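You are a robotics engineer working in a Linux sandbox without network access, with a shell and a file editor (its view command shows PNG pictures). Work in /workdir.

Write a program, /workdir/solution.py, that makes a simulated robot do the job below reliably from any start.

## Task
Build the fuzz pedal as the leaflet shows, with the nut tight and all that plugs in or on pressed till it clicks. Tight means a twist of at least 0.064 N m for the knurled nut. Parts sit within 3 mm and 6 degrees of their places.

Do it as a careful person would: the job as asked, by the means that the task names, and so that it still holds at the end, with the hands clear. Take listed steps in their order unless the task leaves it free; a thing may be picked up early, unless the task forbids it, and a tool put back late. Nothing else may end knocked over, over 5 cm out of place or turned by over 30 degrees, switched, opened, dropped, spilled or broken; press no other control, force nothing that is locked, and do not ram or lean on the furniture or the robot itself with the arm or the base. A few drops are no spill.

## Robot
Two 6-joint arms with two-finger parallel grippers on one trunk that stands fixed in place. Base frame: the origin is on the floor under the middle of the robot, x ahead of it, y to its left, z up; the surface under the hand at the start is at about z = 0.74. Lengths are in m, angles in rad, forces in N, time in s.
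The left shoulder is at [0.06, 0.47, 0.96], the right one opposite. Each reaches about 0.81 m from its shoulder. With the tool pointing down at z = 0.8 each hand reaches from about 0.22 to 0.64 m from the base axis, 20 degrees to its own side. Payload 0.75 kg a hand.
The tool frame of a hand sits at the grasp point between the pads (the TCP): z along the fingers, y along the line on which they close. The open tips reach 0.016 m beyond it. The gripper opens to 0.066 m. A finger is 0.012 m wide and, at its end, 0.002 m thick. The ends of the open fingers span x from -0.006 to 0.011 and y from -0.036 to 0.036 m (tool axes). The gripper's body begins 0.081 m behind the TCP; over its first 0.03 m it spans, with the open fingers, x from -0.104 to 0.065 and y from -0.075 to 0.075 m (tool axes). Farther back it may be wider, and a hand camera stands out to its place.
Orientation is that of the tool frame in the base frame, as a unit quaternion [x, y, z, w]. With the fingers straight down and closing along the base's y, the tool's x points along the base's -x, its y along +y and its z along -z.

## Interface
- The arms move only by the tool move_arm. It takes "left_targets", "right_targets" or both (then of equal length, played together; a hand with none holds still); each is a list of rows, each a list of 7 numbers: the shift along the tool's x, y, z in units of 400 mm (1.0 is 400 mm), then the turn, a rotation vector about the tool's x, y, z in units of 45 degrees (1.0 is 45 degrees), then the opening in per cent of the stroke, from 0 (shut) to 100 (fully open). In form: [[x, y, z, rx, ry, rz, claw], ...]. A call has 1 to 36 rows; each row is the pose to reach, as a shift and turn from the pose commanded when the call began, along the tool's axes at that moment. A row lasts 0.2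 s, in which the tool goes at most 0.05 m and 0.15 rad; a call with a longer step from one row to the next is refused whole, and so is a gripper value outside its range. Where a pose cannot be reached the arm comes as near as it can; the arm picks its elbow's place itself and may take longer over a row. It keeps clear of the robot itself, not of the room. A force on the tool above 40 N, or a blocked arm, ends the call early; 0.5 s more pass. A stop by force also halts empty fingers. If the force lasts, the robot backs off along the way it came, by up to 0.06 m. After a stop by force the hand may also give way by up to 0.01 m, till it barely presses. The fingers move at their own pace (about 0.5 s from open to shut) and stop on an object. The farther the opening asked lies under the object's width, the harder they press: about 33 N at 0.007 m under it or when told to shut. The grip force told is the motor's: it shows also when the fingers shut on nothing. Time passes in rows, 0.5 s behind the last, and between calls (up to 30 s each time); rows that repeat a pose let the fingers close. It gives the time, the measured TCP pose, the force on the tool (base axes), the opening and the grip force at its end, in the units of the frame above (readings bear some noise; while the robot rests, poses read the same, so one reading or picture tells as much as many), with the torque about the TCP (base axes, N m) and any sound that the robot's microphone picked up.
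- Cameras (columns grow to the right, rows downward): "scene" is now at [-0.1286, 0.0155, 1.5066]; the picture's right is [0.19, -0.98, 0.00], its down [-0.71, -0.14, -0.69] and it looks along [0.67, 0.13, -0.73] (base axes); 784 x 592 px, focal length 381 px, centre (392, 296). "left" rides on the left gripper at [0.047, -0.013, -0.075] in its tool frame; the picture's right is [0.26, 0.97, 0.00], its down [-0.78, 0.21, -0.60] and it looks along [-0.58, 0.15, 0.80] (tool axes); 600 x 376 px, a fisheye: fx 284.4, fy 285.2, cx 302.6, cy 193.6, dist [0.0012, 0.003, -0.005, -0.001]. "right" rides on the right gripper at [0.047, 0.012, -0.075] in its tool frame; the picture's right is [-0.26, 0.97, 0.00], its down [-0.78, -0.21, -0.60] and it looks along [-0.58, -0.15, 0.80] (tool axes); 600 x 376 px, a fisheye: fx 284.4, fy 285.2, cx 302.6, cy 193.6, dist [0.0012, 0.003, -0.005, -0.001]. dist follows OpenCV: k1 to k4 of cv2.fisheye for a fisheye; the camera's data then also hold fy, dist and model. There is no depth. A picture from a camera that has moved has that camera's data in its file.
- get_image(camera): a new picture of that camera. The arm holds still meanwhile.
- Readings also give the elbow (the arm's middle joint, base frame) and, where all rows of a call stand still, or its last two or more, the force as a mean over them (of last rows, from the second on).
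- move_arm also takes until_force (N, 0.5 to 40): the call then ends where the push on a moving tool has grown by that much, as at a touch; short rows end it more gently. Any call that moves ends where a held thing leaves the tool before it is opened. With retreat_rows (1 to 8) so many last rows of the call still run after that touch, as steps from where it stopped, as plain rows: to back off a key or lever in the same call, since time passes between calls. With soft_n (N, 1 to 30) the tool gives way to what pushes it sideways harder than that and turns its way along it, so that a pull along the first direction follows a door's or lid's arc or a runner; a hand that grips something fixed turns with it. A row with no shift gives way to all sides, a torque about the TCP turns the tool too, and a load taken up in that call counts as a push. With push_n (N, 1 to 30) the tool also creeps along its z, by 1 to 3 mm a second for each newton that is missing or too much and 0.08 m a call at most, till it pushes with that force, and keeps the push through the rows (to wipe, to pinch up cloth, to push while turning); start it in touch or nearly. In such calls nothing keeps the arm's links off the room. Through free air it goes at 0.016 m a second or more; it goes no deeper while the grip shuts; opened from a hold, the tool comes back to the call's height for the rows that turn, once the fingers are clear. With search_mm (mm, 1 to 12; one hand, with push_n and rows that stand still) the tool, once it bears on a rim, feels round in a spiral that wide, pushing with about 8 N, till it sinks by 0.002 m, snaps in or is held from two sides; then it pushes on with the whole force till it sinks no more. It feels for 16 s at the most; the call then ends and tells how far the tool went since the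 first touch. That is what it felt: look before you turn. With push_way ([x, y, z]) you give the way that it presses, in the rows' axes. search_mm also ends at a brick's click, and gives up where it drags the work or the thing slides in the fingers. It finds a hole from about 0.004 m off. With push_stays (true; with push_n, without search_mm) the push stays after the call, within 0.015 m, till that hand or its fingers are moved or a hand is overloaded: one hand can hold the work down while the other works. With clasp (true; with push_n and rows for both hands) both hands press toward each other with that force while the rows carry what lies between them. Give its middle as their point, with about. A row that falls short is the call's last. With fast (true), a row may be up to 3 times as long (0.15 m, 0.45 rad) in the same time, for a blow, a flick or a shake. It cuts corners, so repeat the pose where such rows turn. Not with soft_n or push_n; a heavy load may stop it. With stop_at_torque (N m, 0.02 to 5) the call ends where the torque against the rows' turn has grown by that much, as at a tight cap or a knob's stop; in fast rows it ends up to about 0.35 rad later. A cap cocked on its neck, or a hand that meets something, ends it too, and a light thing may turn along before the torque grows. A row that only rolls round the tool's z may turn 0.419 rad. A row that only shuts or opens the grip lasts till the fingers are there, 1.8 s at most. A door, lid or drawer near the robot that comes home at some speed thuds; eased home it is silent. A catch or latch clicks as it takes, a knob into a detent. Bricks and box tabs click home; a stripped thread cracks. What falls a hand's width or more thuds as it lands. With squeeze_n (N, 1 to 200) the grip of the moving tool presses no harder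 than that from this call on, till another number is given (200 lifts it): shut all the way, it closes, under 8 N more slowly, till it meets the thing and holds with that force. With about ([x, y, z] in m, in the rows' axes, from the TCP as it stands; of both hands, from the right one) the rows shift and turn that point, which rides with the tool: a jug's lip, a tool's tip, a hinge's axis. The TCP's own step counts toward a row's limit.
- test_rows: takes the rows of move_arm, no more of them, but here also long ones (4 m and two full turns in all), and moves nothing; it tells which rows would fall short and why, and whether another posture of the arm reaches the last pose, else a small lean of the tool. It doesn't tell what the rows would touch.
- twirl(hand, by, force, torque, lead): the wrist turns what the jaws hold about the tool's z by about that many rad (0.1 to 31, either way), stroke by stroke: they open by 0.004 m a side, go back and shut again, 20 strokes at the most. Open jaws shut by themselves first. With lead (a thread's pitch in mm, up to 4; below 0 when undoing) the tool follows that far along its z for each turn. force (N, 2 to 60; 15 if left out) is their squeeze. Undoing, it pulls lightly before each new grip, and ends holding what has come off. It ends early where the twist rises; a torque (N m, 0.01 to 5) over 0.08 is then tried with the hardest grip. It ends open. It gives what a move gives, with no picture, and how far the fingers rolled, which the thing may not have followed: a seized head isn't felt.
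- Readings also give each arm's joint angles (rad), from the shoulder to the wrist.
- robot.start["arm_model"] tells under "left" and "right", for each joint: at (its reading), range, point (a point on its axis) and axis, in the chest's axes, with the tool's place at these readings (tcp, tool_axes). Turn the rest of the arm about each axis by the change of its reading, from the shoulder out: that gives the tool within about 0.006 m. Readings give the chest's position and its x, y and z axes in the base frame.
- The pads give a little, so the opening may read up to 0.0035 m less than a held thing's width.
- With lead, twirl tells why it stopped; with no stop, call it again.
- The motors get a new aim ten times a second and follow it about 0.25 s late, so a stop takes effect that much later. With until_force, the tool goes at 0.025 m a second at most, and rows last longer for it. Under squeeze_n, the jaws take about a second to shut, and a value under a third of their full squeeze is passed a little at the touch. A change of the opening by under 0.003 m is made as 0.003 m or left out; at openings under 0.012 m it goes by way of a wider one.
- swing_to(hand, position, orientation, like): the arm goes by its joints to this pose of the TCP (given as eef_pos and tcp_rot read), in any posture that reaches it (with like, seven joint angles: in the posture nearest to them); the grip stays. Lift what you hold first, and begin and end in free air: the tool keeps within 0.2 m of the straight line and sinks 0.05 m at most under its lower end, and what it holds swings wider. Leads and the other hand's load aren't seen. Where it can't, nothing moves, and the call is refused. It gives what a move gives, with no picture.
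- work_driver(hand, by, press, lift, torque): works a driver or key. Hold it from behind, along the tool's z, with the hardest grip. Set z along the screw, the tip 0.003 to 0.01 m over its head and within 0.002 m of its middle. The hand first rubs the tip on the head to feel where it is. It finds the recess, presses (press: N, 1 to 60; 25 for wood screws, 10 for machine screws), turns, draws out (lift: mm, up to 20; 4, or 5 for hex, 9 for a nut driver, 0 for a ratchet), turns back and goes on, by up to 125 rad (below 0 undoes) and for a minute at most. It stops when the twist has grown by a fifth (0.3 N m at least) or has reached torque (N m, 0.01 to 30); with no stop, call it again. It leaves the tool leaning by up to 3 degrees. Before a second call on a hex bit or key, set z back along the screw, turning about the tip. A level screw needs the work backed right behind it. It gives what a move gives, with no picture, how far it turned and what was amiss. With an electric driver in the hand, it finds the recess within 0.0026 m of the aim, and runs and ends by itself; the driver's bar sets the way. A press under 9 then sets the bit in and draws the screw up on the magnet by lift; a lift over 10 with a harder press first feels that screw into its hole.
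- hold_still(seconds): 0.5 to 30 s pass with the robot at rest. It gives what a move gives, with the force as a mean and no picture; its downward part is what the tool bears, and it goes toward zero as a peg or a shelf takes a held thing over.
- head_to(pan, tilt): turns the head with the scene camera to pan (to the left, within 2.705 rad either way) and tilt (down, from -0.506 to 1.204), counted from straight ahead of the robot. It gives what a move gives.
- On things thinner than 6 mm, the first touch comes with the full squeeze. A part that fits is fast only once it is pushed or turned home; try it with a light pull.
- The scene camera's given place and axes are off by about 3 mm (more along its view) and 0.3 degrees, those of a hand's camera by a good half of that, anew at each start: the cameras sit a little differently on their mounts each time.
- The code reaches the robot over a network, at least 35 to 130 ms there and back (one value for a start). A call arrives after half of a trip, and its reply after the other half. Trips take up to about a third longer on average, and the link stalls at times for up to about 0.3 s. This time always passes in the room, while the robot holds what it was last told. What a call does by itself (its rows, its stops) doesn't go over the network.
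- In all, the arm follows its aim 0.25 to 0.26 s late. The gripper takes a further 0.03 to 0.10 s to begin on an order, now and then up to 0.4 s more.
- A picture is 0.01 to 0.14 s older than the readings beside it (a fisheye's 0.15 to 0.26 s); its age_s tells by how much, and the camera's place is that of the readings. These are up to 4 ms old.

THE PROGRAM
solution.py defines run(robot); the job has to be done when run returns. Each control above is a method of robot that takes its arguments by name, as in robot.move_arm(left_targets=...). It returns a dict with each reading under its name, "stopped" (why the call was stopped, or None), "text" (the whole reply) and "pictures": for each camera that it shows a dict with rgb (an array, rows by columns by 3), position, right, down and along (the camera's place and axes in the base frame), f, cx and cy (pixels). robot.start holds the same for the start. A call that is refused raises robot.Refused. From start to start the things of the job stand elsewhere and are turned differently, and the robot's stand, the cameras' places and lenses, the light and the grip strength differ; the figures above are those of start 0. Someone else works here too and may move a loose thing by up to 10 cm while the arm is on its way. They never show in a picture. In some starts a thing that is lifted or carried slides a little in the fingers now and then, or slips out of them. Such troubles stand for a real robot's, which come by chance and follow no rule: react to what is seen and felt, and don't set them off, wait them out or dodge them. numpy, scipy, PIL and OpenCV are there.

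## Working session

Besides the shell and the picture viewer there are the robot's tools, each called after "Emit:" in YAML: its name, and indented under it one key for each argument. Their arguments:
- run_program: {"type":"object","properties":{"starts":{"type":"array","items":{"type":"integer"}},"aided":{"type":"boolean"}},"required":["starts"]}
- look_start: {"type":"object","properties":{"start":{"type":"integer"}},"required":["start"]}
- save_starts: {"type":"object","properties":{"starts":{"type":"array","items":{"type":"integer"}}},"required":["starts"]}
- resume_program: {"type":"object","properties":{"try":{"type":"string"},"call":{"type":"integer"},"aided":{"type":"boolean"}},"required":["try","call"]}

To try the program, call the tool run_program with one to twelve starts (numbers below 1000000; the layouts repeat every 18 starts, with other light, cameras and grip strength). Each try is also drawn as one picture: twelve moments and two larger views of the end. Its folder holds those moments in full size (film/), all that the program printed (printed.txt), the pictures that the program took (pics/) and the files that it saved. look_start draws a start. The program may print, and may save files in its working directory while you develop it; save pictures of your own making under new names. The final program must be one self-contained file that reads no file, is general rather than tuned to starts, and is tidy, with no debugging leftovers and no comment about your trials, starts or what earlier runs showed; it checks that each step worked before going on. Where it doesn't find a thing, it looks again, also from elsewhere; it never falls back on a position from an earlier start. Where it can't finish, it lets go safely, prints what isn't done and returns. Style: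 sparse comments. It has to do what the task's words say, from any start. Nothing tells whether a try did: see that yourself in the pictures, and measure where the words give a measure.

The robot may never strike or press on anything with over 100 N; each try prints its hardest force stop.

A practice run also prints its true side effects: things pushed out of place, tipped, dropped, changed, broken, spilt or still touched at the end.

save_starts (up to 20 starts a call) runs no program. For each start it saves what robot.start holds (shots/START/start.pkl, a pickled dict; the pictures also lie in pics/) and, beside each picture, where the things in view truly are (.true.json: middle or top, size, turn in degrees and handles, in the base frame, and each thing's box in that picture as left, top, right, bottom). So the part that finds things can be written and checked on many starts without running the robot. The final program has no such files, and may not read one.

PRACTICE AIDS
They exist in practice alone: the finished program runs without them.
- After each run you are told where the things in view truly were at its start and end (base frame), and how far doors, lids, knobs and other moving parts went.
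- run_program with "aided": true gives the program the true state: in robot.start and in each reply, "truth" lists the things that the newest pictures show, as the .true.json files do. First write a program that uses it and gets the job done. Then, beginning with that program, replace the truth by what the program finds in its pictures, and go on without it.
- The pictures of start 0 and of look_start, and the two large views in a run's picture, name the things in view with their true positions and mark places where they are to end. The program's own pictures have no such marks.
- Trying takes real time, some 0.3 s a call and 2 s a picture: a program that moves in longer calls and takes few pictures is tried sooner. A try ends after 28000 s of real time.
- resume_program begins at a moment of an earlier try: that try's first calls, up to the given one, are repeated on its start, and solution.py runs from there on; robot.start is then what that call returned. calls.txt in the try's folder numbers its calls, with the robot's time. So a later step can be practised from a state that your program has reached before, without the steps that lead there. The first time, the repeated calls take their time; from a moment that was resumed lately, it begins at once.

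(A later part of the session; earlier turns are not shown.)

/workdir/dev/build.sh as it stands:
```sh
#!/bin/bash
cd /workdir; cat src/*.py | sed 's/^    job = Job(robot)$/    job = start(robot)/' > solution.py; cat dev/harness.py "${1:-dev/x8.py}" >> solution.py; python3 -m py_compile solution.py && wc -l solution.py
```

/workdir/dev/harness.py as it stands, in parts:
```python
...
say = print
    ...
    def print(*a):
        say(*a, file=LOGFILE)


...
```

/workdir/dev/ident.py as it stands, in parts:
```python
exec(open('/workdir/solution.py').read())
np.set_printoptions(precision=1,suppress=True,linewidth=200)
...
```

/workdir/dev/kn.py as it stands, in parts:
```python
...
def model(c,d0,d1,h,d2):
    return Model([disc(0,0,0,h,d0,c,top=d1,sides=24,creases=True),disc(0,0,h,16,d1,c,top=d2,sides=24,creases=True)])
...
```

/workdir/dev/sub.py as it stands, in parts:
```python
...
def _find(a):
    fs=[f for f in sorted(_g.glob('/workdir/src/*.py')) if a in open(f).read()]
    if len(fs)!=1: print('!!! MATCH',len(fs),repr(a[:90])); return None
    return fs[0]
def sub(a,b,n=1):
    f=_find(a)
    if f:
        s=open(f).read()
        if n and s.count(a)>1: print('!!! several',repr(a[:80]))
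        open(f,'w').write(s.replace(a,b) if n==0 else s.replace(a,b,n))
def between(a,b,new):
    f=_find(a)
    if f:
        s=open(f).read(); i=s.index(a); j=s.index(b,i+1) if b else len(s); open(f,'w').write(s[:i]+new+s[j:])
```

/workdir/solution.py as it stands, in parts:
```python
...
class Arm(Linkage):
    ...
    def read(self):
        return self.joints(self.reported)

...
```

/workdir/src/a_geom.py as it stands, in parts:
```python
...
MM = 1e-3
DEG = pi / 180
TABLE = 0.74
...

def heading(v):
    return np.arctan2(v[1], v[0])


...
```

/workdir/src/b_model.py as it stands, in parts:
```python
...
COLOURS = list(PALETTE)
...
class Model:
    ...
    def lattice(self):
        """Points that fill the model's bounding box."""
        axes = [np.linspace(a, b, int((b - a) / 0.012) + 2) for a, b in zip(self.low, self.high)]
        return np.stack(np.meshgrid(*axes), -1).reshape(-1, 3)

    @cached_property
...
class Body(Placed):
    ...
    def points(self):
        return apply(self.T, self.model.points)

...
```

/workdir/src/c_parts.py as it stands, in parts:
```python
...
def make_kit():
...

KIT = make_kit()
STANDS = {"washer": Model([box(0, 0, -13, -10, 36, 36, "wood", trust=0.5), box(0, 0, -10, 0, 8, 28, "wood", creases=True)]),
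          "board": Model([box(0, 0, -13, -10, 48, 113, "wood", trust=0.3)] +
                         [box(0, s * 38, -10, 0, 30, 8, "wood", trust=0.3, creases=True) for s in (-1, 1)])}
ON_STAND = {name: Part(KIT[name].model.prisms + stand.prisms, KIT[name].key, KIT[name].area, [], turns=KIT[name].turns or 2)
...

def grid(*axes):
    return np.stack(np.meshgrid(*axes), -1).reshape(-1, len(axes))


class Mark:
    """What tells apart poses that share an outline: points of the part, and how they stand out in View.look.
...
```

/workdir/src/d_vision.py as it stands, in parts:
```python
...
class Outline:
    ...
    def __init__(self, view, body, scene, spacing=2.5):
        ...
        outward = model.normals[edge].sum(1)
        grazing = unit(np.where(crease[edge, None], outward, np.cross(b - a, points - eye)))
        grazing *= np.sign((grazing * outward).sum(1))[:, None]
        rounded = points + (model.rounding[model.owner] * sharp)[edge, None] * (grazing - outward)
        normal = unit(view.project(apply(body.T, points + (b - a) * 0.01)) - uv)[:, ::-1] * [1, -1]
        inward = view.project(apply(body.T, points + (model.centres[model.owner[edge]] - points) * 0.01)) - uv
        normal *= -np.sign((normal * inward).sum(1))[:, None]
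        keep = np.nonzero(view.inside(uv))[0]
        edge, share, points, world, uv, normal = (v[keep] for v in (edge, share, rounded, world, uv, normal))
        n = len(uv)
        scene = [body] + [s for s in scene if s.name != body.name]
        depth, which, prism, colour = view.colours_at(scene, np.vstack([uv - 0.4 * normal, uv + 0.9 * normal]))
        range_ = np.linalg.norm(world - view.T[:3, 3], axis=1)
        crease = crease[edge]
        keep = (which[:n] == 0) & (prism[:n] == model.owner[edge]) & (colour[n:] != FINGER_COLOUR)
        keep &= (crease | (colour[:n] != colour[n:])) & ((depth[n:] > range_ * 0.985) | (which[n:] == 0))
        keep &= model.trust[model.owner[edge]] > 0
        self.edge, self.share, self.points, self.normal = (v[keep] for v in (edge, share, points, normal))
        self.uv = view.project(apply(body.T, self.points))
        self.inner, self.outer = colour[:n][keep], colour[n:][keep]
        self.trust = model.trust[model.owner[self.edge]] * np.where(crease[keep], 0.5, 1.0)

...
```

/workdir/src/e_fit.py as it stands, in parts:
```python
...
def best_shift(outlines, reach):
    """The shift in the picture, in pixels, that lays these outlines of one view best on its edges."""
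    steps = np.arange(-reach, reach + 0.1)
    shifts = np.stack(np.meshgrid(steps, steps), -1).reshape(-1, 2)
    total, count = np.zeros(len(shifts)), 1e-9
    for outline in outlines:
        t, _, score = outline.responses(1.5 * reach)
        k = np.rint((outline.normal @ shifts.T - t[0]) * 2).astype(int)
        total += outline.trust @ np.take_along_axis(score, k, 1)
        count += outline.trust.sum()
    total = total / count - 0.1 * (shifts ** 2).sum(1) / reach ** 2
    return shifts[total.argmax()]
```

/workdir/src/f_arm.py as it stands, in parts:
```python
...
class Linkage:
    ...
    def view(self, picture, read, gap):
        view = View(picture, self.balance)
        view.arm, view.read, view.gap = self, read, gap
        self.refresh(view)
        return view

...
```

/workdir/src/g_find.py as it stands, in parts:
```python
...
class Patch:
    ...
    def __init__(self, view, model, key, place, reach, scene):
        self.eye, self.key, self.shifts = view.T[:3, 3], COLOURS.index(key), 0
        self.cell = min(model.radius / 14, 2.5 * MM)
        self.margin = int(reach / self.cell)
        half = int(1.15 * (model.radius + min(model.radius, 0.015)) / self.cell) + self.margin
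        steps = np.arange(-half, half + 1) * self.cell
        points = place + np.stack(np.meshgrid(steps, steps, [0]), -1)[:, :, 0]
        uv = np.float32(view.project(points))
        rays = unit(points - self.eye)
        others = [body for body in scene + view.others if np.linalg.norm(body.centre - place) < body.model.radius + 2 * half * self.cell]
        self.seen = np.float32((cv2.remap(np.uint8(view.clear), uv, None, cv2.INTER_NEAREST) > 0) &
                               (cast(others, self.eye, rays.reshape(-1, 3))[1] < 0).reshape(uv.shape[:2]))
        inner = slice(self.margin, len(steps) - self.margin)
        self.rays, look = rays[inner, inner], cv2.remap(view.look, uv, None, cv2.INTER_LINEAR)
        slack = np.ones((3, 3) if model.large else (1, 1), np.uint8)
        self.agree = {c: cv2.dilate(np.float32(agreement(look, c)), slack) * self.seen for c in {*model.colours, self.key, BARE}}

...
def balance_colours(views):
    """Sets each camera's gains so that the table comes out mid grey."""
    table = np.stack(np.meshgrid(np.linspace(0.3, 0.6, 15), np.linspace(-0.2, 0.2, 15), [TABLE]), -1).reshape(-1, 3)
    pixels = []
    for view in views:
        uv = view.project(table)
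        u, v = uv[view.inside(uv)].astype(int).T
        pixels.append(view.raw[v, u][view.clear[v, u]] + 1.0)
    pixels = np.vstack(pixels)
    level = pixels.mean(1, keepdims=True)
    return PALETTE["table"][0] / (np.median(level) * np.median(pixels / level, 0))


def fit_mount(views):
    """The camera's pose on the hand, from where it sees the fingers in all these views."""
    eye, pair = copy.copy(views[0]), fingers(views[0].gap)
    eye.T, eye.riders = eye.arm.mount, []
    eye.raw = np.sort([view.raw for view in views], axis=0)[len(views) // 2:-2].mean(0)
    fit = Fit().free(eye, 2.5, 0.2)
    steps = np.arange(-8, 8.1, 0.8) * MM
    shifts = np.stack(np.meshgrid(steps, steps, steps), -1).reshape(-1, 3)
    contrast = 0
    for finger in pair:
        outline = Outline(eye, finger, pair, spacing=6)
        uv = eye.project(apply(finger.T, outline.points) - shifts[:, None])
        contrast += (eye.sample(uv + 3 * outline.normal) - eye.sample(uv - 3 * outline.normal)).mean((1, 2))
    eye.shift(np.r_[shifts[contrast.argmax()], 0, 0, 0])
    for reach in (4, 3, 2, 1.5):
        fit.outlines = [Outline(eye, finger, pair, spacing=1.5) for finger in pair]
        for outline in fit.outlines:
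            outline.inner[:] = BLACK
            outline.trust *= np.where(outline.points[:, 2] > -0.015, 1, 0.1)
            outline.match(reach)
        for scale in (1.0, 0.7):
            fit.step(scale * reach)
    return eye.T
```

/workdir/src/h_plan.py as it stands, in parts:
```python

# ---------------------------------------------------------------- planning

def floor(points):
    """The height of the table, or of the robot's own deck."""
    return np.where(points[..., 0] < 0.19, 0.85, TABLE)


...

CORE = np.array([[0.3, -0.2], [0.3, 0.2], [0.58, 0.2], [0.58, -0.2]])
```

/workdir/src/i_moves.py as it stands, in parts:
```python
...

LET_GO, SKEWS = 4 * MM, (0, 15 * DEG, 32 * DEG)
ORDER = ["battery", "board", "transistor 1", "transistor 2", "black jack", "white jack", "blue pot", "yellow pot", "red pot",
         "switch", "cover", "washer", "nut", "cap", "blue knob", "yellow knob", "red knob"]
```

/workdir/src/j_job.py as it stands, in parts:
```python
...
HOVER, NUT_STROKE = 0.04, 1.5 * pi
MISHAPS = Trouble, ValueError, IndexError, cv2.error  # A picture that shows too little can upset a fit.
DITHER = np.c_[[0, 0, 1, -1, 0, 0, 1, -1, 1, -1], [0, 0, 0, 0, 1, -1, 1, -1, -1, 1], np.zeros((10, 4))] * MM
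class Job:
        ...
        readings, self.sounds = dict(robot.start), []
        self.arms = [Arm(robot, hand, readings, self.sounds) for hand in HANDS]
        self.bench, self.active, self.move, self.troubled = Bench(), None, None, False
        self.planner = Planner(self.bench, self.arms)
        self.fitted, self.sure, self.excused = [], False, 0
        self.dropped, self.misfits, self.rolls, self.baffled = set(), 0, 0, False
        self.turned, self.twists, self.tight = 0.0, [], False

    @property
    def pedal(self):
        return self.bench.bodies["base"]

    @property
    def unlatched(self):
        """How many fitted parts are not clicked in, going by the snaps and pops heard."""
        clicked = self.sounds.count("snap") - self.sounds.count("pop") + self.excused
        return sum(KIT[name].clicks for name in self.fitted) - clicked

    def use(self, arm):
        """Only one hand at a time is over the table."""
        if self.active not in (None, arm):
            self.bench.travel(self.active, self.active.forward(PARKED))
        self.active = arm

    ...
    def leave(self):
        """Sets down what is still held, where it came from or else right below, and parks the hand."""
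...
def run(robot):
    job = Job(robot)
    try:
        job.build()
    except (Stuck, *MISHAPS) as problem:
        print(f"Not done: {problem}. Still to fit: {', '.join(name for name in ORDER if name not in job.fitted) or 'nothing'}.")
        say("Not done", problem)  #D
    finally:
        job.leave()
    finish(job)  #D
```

View /workdir/runs/061_start90/film.png

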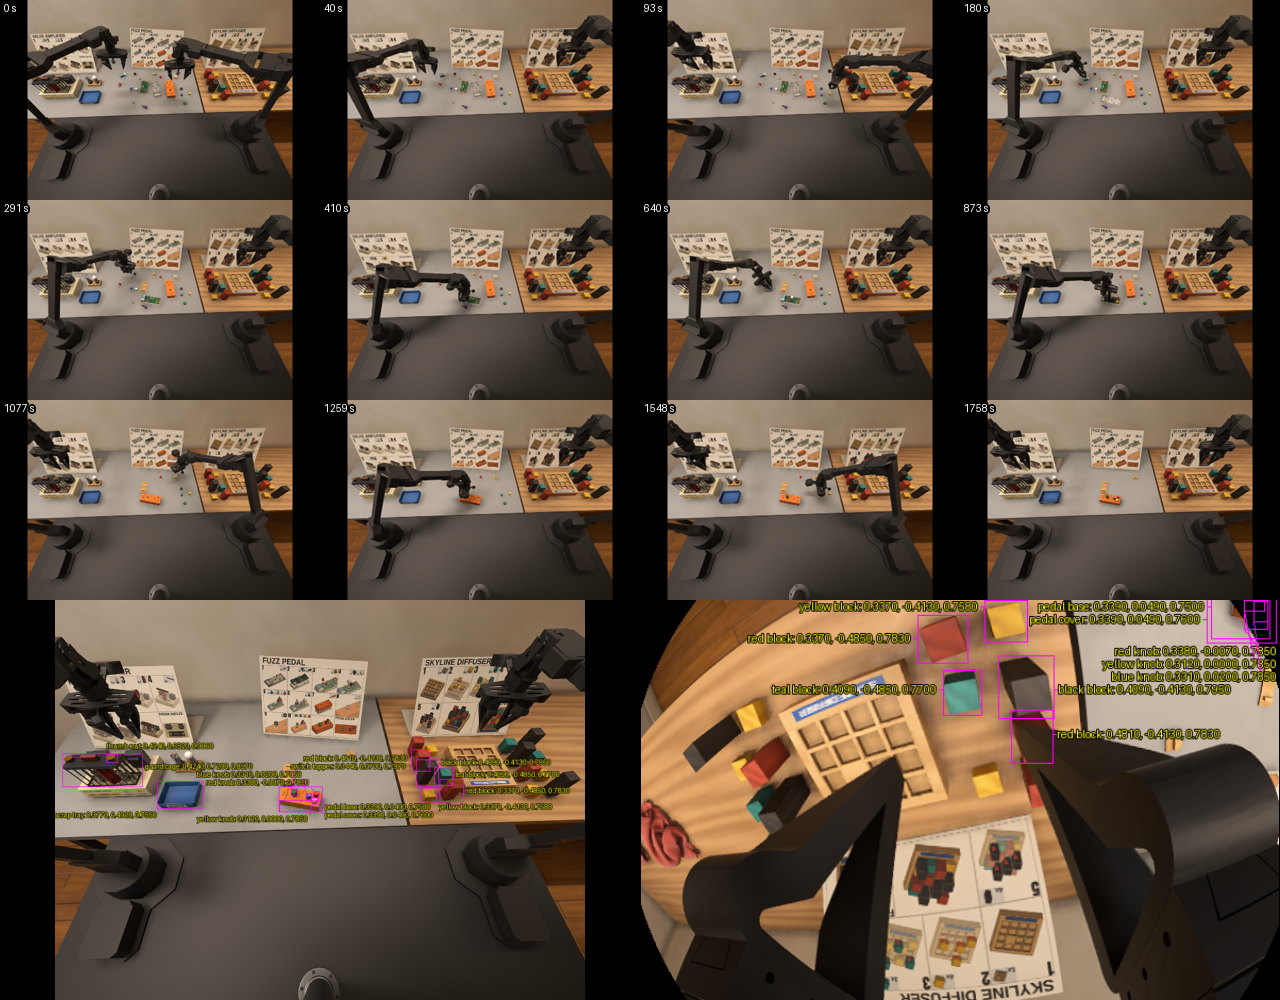

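```bash
cd /workdir; cp -r src src_bak8; cat dev/sub.py; cat > dev/final.py <<'EOF'
"""Builds the clean solution and lists unused names."""
import ast, glob, re, sys
out = []
for line in "".join(open(f).read() for f in sorted(glob.glob("/workdir/src/*.py"))).split("\n"):
    if line.endswith("#D") or line.endswith("#D<"):
        continue
    if line.endswith("#D>"):
        line = line[4:-3].rstrip()
    out.append(line)
text = "\n".join(out).rstrip() + "\n"
text = re.sub(r"\n+(# -{20})", r"\n\n\n\1", text)
text = re.sub(r"\n{4,}", "\n\n\n", text)
text = re.sub(r"(?<=[^\n])\n\n(class |def )", r"\n\n\n\1", text)
text = re.sub(r"(# -{20}.*)\n\n\n", r"\1\n\n", text)
path = sys.argv[1] if len(sys.argv) > 1 else "/workdir/solution.py"
open(path, "w").write(text)
tree = ast.parse(text)
loads = {n.id for n in ast.walk(tree) if isinstance(n, ast.Name) and isinstance(n.ctx, ast.Load)}
attrs = {n.attr for n in ast.walk(tree) if isinstance(n, ast.Attribute) and isinstance(n.ctx, ast.Load)}
for n in ast.walk(tree):
    if isinstance(n, (ast.FunctionDef, ast.ClassDef)) and n.name not in loads | attrs and not n.name.startswith("__") and n.name != "run":
        print("unused def", n.name)
    if isinstance(n, ast.Attribute) and isinstance(n.ctx, ast.Store) and n.attr not in attrs:
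        print("unused attr", n.attr, n.lineno)
    if isinstance(n, ast.alias) and (n.asname or n.name) not in loads:
        print("unused import", n.name)
    if isinstance(n, ast.FunctionDef):
        used = {m.id for m in ast.walk(n) if isinstance(m, ast.Name) and isinstance(m.ctx, ast.Load)}
        stored = {m.id for m in ast.walk(n) if isinstance(m, ast.Name) and isinstance(m.ctx, ast.Store)}
        stored |= {a.arg for a in n.args.args}
        for name in stored - used - {"_", "self"}:
            print("unused local", n.name, name)
for n in tree.body:
    if isinstance(n, ast.Assign):
        for m in ast.walk(n):
            if isinstance(m, ast.Name) and isinstance(m.ctx, ast.Store) and m.id not in loads:
                print("unused global", m.id)
import builtins
defined = {n.id for n in ast.walk(tree) if isinstance(n, ast.Name) and isinstance(n.ctx, ast.Store)} | set(dir(builtins))
defined |= {n.name for n in ast.walk(tree) if isinstance(n, (ast.FunctionDef, ast.ClassDef, ast.ExceptHandler))}
defined |= {a.arg for a in ast.walk(tree) if isinstance(a, ast.arg)} | {n.asname or n.name for n in ast.walk(tree) if isinstance(n, ast.alias)}
print("undefined", loads - defined)
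lines = text.split("\n")
print(len(lines), "lines; longest", max(map(len, lines)), "; prints", [i + 1 for i, l in enumerate(lines) if "print(" in l])
EOF
python3 dev/final.py /tmp/final.py; cat dev/x8.py; cat dev/harness.py | head -120
```

```text
import glob as _g
def _find(a):
    fs=[f for f in sorted(_g.glob('/workdir/src/*.py')) if a in open(f).read()]
    if len(fs)!=1: print('!!! MATCH',len(fs),repr(a[:90])); return None
    return fs[0]
def sub(a,b,n=1):
    f=_find(a)
    if f:
        s=open(f).read()
        if n and s.count(a)>1: print('!!! several',repr(a[:80]))
        open(f,'w').write(s.replace(a,b) if n==0 else s.replace(a,b,n))
def between(a,b,new):
    f=_find(a)
    if f:
        s=open(f).read(); i=s.index(a); j=s.index(b,i+1) if b else len(s); open(f,'w').write(s[:i]+new+s[j:])
unused attr share 620
unused attr shifts 1049
undefined set()
2476 lines; longest 144 ; prints [2353, 2428, 2473]
LAST = None


def start(robot):
    return Job(Tap(robot))


def finish(job):
    say(f"fitted {len(job.fitted)} unlatched {job.unlatched} pops {job.sounds.count('pop')} tight {job.tight} real {time.time() - T0:.0f}")


# ================= development harness =================
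import pickle, os, time, io
np.set_printoptions(precision=2, suppress=True, linewidth=200)
BORING = ("left_", "right_", "chest", "head", "time_s", "left joints", "right joints")


say = print
if "draw" not in globals():
    LOGFILE = open("log.txt", "w", buffering=1)

    def print(*a):
        say(*a, file=LOGFILE)


class Tap:
    def __init__(self, robot):
        self.__dict__.update(robot=robot, start=robot.start, count=0, Refused=robot.Refused, quiet=False)

    def __getattr__(self, name):
        def call(**kw):
            self.count += 1
            r = getattr(self.robot, name)(**kw)
            if name == "get_image": TRUTH[:] = r.get("truth", [])
            extra = [l for l in r["text"].split("\n") if l and not l.startswith(BORING) and (name != "get_image" or "heard" in l)]
            if extra:
                print(f"   [{self.count} {name}]", " | ".join(extra))
            return r
        return call


class Pk(pickle.Pickler):
    def persistent_id(self, o):
        if isinstance(o, Tap): return ("robot",)
        if isinstance(o, type) and globals().get(o.__name__) is o and o.__module__ == __name__: return ("class", o.__name__)
        if isinstance(o, Model):
            for k, p in KIT.items():
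                if p.model is o: return ("kit", k)
            for k, m in FINGERS.items():
                if m is o: return ("finger", k)
        if isinstance(o, np.ndarray) and o.ndim == 3 and o.dtype == np.uint8:
            if id(o) not in SAVED:
                SAVED[id(o)] = o, f"{HERE}/im{len(SAVED):04d}.png"
                cv2.imwrite(SAVED[id(o)][1], o[:, :, ::-1])
            return ("im", SAVED[id(o)][1])
        return None

    def reducer_override(self, o):
        if isinstance(o, View):
            return object.__new__, (View,), {k: v for k, v in o.__dict__.items() if k not in ("look", "clear")}
        if type(o).__module__ == __name__ and not isinstance(o, (type, Exception)) and hasattr(o, "__dict__"):
            return object.__new__, (type(o),), o.__dict__
        return NotImplemented


SAVED, HERE, LOADED = {}, os.getcwd(), {}


def dump(name, o):
    with open(name + ".pkl", "wb") as f:
        Pk(f).dump(o)


def load(path, robot=None):
    class Un(pickle.Unpickler):
        def persistent_load(self, k):
            if k[0] == "robot": return robot
            if k[0] == "class": return globals()[k[1]]
            if k[0] == "kit": return KIT[k[1]].model
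            if k[0] == "finger": return FINGERS[k[1]]
            f = k[1] if os.path.exists(k[1]) else os.path.join(os.path.dirname(path), os.path.basename(k[1]))
            if f not in LOADED:
                LOADED[f] = np.ascontiguousarray(cv2.imread(f)[:, :, ::-1]); SAVED[id(LOADED[f])] = LOADED[f], f
            return LOADED[f]
    return Un(open(path, "rb")).load()


def checkpoint(job, tag=""):
    n = job.arms[0].robot.count
    dump(f"ck{n}", job)
    print(f"== checkpoint {n} {tag} t={job.arms[0].readings['time_s']} real={time.time() - T0:.0f}")


def resume(robot, path):
    tap = Tap(robot)
    tap.count = int(path.split("ck")[-1][:-4])
    return load(path, tap)


T0 = time.time()
NOTES, TRUTH = [], []


def note(tag, view, bodies, scene, score, d):
    print(f"  note {len(NOTES)} {tag} {bodies[0].name} score {score:.2f} d", d[:3] * 1e3, d[3:] / DEG)
    NOTES.append((tag, copy.copy(view), [b.at(b.T) for b in bodies], [b.at(b.T) for b in scene], score))
    dump(f"note{len(NOTES) - 1}", NOTES[-1])
    if TRUTH: pickle.dump(TRUTH, open(f"truth{len(NOTES) - 1}.pkl", "wb"))
    NOTES[-1] = None



LOG, plain_send = [], Arm.send


def logged_send(self, aims, **options):
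    text = plain_send(self, aims, **options)
    LOG.append((self.hand, self.aim_known and not options, self.aim, self.read, self.reading("ft_force"), self.reading("moment"), self.lean.copy()))
    pickle.dump(LOG, open("log.pkl", "wb"))
    return text


Arm.send = logged_send
```

```bash
cd /workdir; cat > dev/p1.py <<'EOF'
exec(open('/workdir/dev/sub.py').read())
sub('''        edge, share, points, world, uv, normal = (v[keep] for v in (edge, share, rounded, world, uv, normal))''',
    '''        edge, points, world, uv, normal = (v[keep] for v in (edge, rounded, world, uv, normal))''')
sub('''        self.edge, self.share, self.points, self.normal = (v[keep] for v in (edge, share, points, normal))''',
    '''        self.points, self.normal = points[keep], normal[keep]''')
sub('''model.trust[model.owner[self.edge]] *''', '''model.trust[model.owner[edge[keep]]] *''')
sub('''        self.eye, self.key, self.shifts = view.T[:3, 3], COLOURS.index(key), 0''',
    '''        self.eye, self.key = view.T[:3, 3], COLOURS.index(key)''')
sub('''

CORE = np.array([[0.3, -0.2], [0.3, 0.2], [0.58, 0.2], [0.58, -0.2]])
''', '''
''')
sub('''# ---------------------------------------------------------------- planning
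''', '''# ---------------------------------------------------------------- planning

CORE = np.array([[0.3, -0.2], [0.3, 0.2], [0.58, 0.2], [0.58, -0.2]])
LET_GO, SKEWS = 4 * MM, (0, 15 * DEG, 32 * DEG)

''')
between('''

LET_GO, SKEWS = 4 * MM, (0, 15 * DEG, 32 * DEG)
ORDER''', None, '\n')
sub('''KIT = make_kit()
''', '''KIT = make_kit()
ORDER = ["battery", "board", "transistor 1", "transistor 2", "black jack", "white jack", "blue pot", "yellow pot", "red pot",
         "switch", "cover", "washer", "nut", "cap", "blue knob", "yellow knob", "red knob"]
''')
sub('''def grid(*axes):
    return np.stack(np.meshgrid(*axes), -1).reshape(-1, len(axes))


''', '')
sub('''def heading(v):''', '''def grid(*axes):
    return np.stack(np.meshgrid(*axes), -1).reshape(-1, len(axes))


def heading(v):''')
sub('''        return np.stack(np.meshgrid(*axes), -1).reshape(-1, 3)
''', '''        return grid(*axes)
''')
sub('''    shifts = np.stack(np.meshgrid(steps, steps), -1).reshape(-1, 2)''', '''    shifts = grid(steps, steps)''')
sub('''    shifts = np.stack(np.meshgrid(steps, steps, steps), -1).reshape(-1, 3)''', '''    shifts = grid(steps, steps, steps)''')
sub('''    table = np.stack(np.meshgrid(np.linspace(0.3, 0.6, 15), np.linspace(-0.2, 0.2, 15), [TABLE]), -1).reshape(-1, 3)''',
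    '''    table = grid(np.linspace(0.3, 0.6, 15), np.linspace(-0.2, 0.2, 15), [TABLE])''')
sub('MISHAPS = Trouble, ValueError, IndexError, cv2.error', 'MISHAPS = Trouble, ValueError, LookupError, cv2.error')
sub('''    except (Stuck, *MISHAPS) as problem:
        print(f"Not done: {problem}. Still to fit: {', '.join(name for name in ORDER if name not in job.fitted) or 'nothing'}.")
        say("Not done", problem)  #D
    finally:
        job.leave()
''', '''    except Exception as problem:
        print(f"Not done: {problem}. Still to do: {', '.join(job.undone)}.")
        import traceback; say("Not done", problem); print("CRASH" * (not isinstance(problem, Stuck)), traceback.format_exc())  #D
    job.leave()
''')
sub('''    def use(self, arm):''', '''    @property
    def undone(self):
        steps = [f"fit the {name}" for name in ORDER if name not in self.fitted]
        return steps + ["tighten the nut"] * (not self.tight) + ["press all parts home"] * (self.unlatched + self.excused > 0)

    def use(self, arm):''')
EOF
python3 dev/p1.py; grep -n "\.edge\b\|\.share\b" src/*.py; python3 dev/final.py /tmp/final.py; tail -12 src/h_plan.py; tail -8 src/i_moves.py; head -12 src/h_plan.py; awk 'length>132' /tmp/final.py | wc -l
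```

```text
undefined set()
2478 lines; longest 144 ; prints [2356, 2431, 2476]

        start, end = lifted(arm.tool), lifted(T)
        if not arm.aim_known:
            arm.line(start, learn=0)
            arm.anchor()
        poses = arm.route(start, end)
        lifts = ndimage.maximum_filter1d([self.lift_needed(apply(P, points), name, cruise) for P in poses], 5)
        poses = [raised(P, lift) for P, lift in zip(poses, ndimage.uniform_filter1d(lifts, 3))]
        legs = [arm.straight(arm.tool, poses[0]), arm.joints(poses), arm.straight(poses[-1], T)]
        legs = [np.clip(leg, JOINT_LOW + arm.offsets - 0.08, JOINT_HIGH + arm.offsets + 0.04) for leg in legs]
        arm.follow([q for leg, stride in zip(legs, (0.025, 0.035, 0.025)) for q in arm.paced(leg, stride)])



def settled(body):
    """A body that was let go nearly upright, once it has fallen onto its foot."""
    if body.T[2, 2] < 0.9:
        return body
    return body.at(resting(body.model, uprighting(body.T[:3, 2]) @ body.T[:3, :3], apply(body.T, body.model.centres[0])))



# ---------------------------------------------------------------- planning

CORE = np.array([[0.3, -0.2], [0.3, 0.2], [0.58, 0.2], [0.58, -0.2]])
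LET_GO, SKEWS = 4 * MM, (0, 15 * DEG, 32 * DEG)


def floor(points):
    """The height of the table, or of the robot's own deck."""
    return np.where(points[..., 0] < 0.19, 0.85, TABLE)

17
```

```bash
cd /workdir; dev/build.sh
```

```text
2650 solution.py
```

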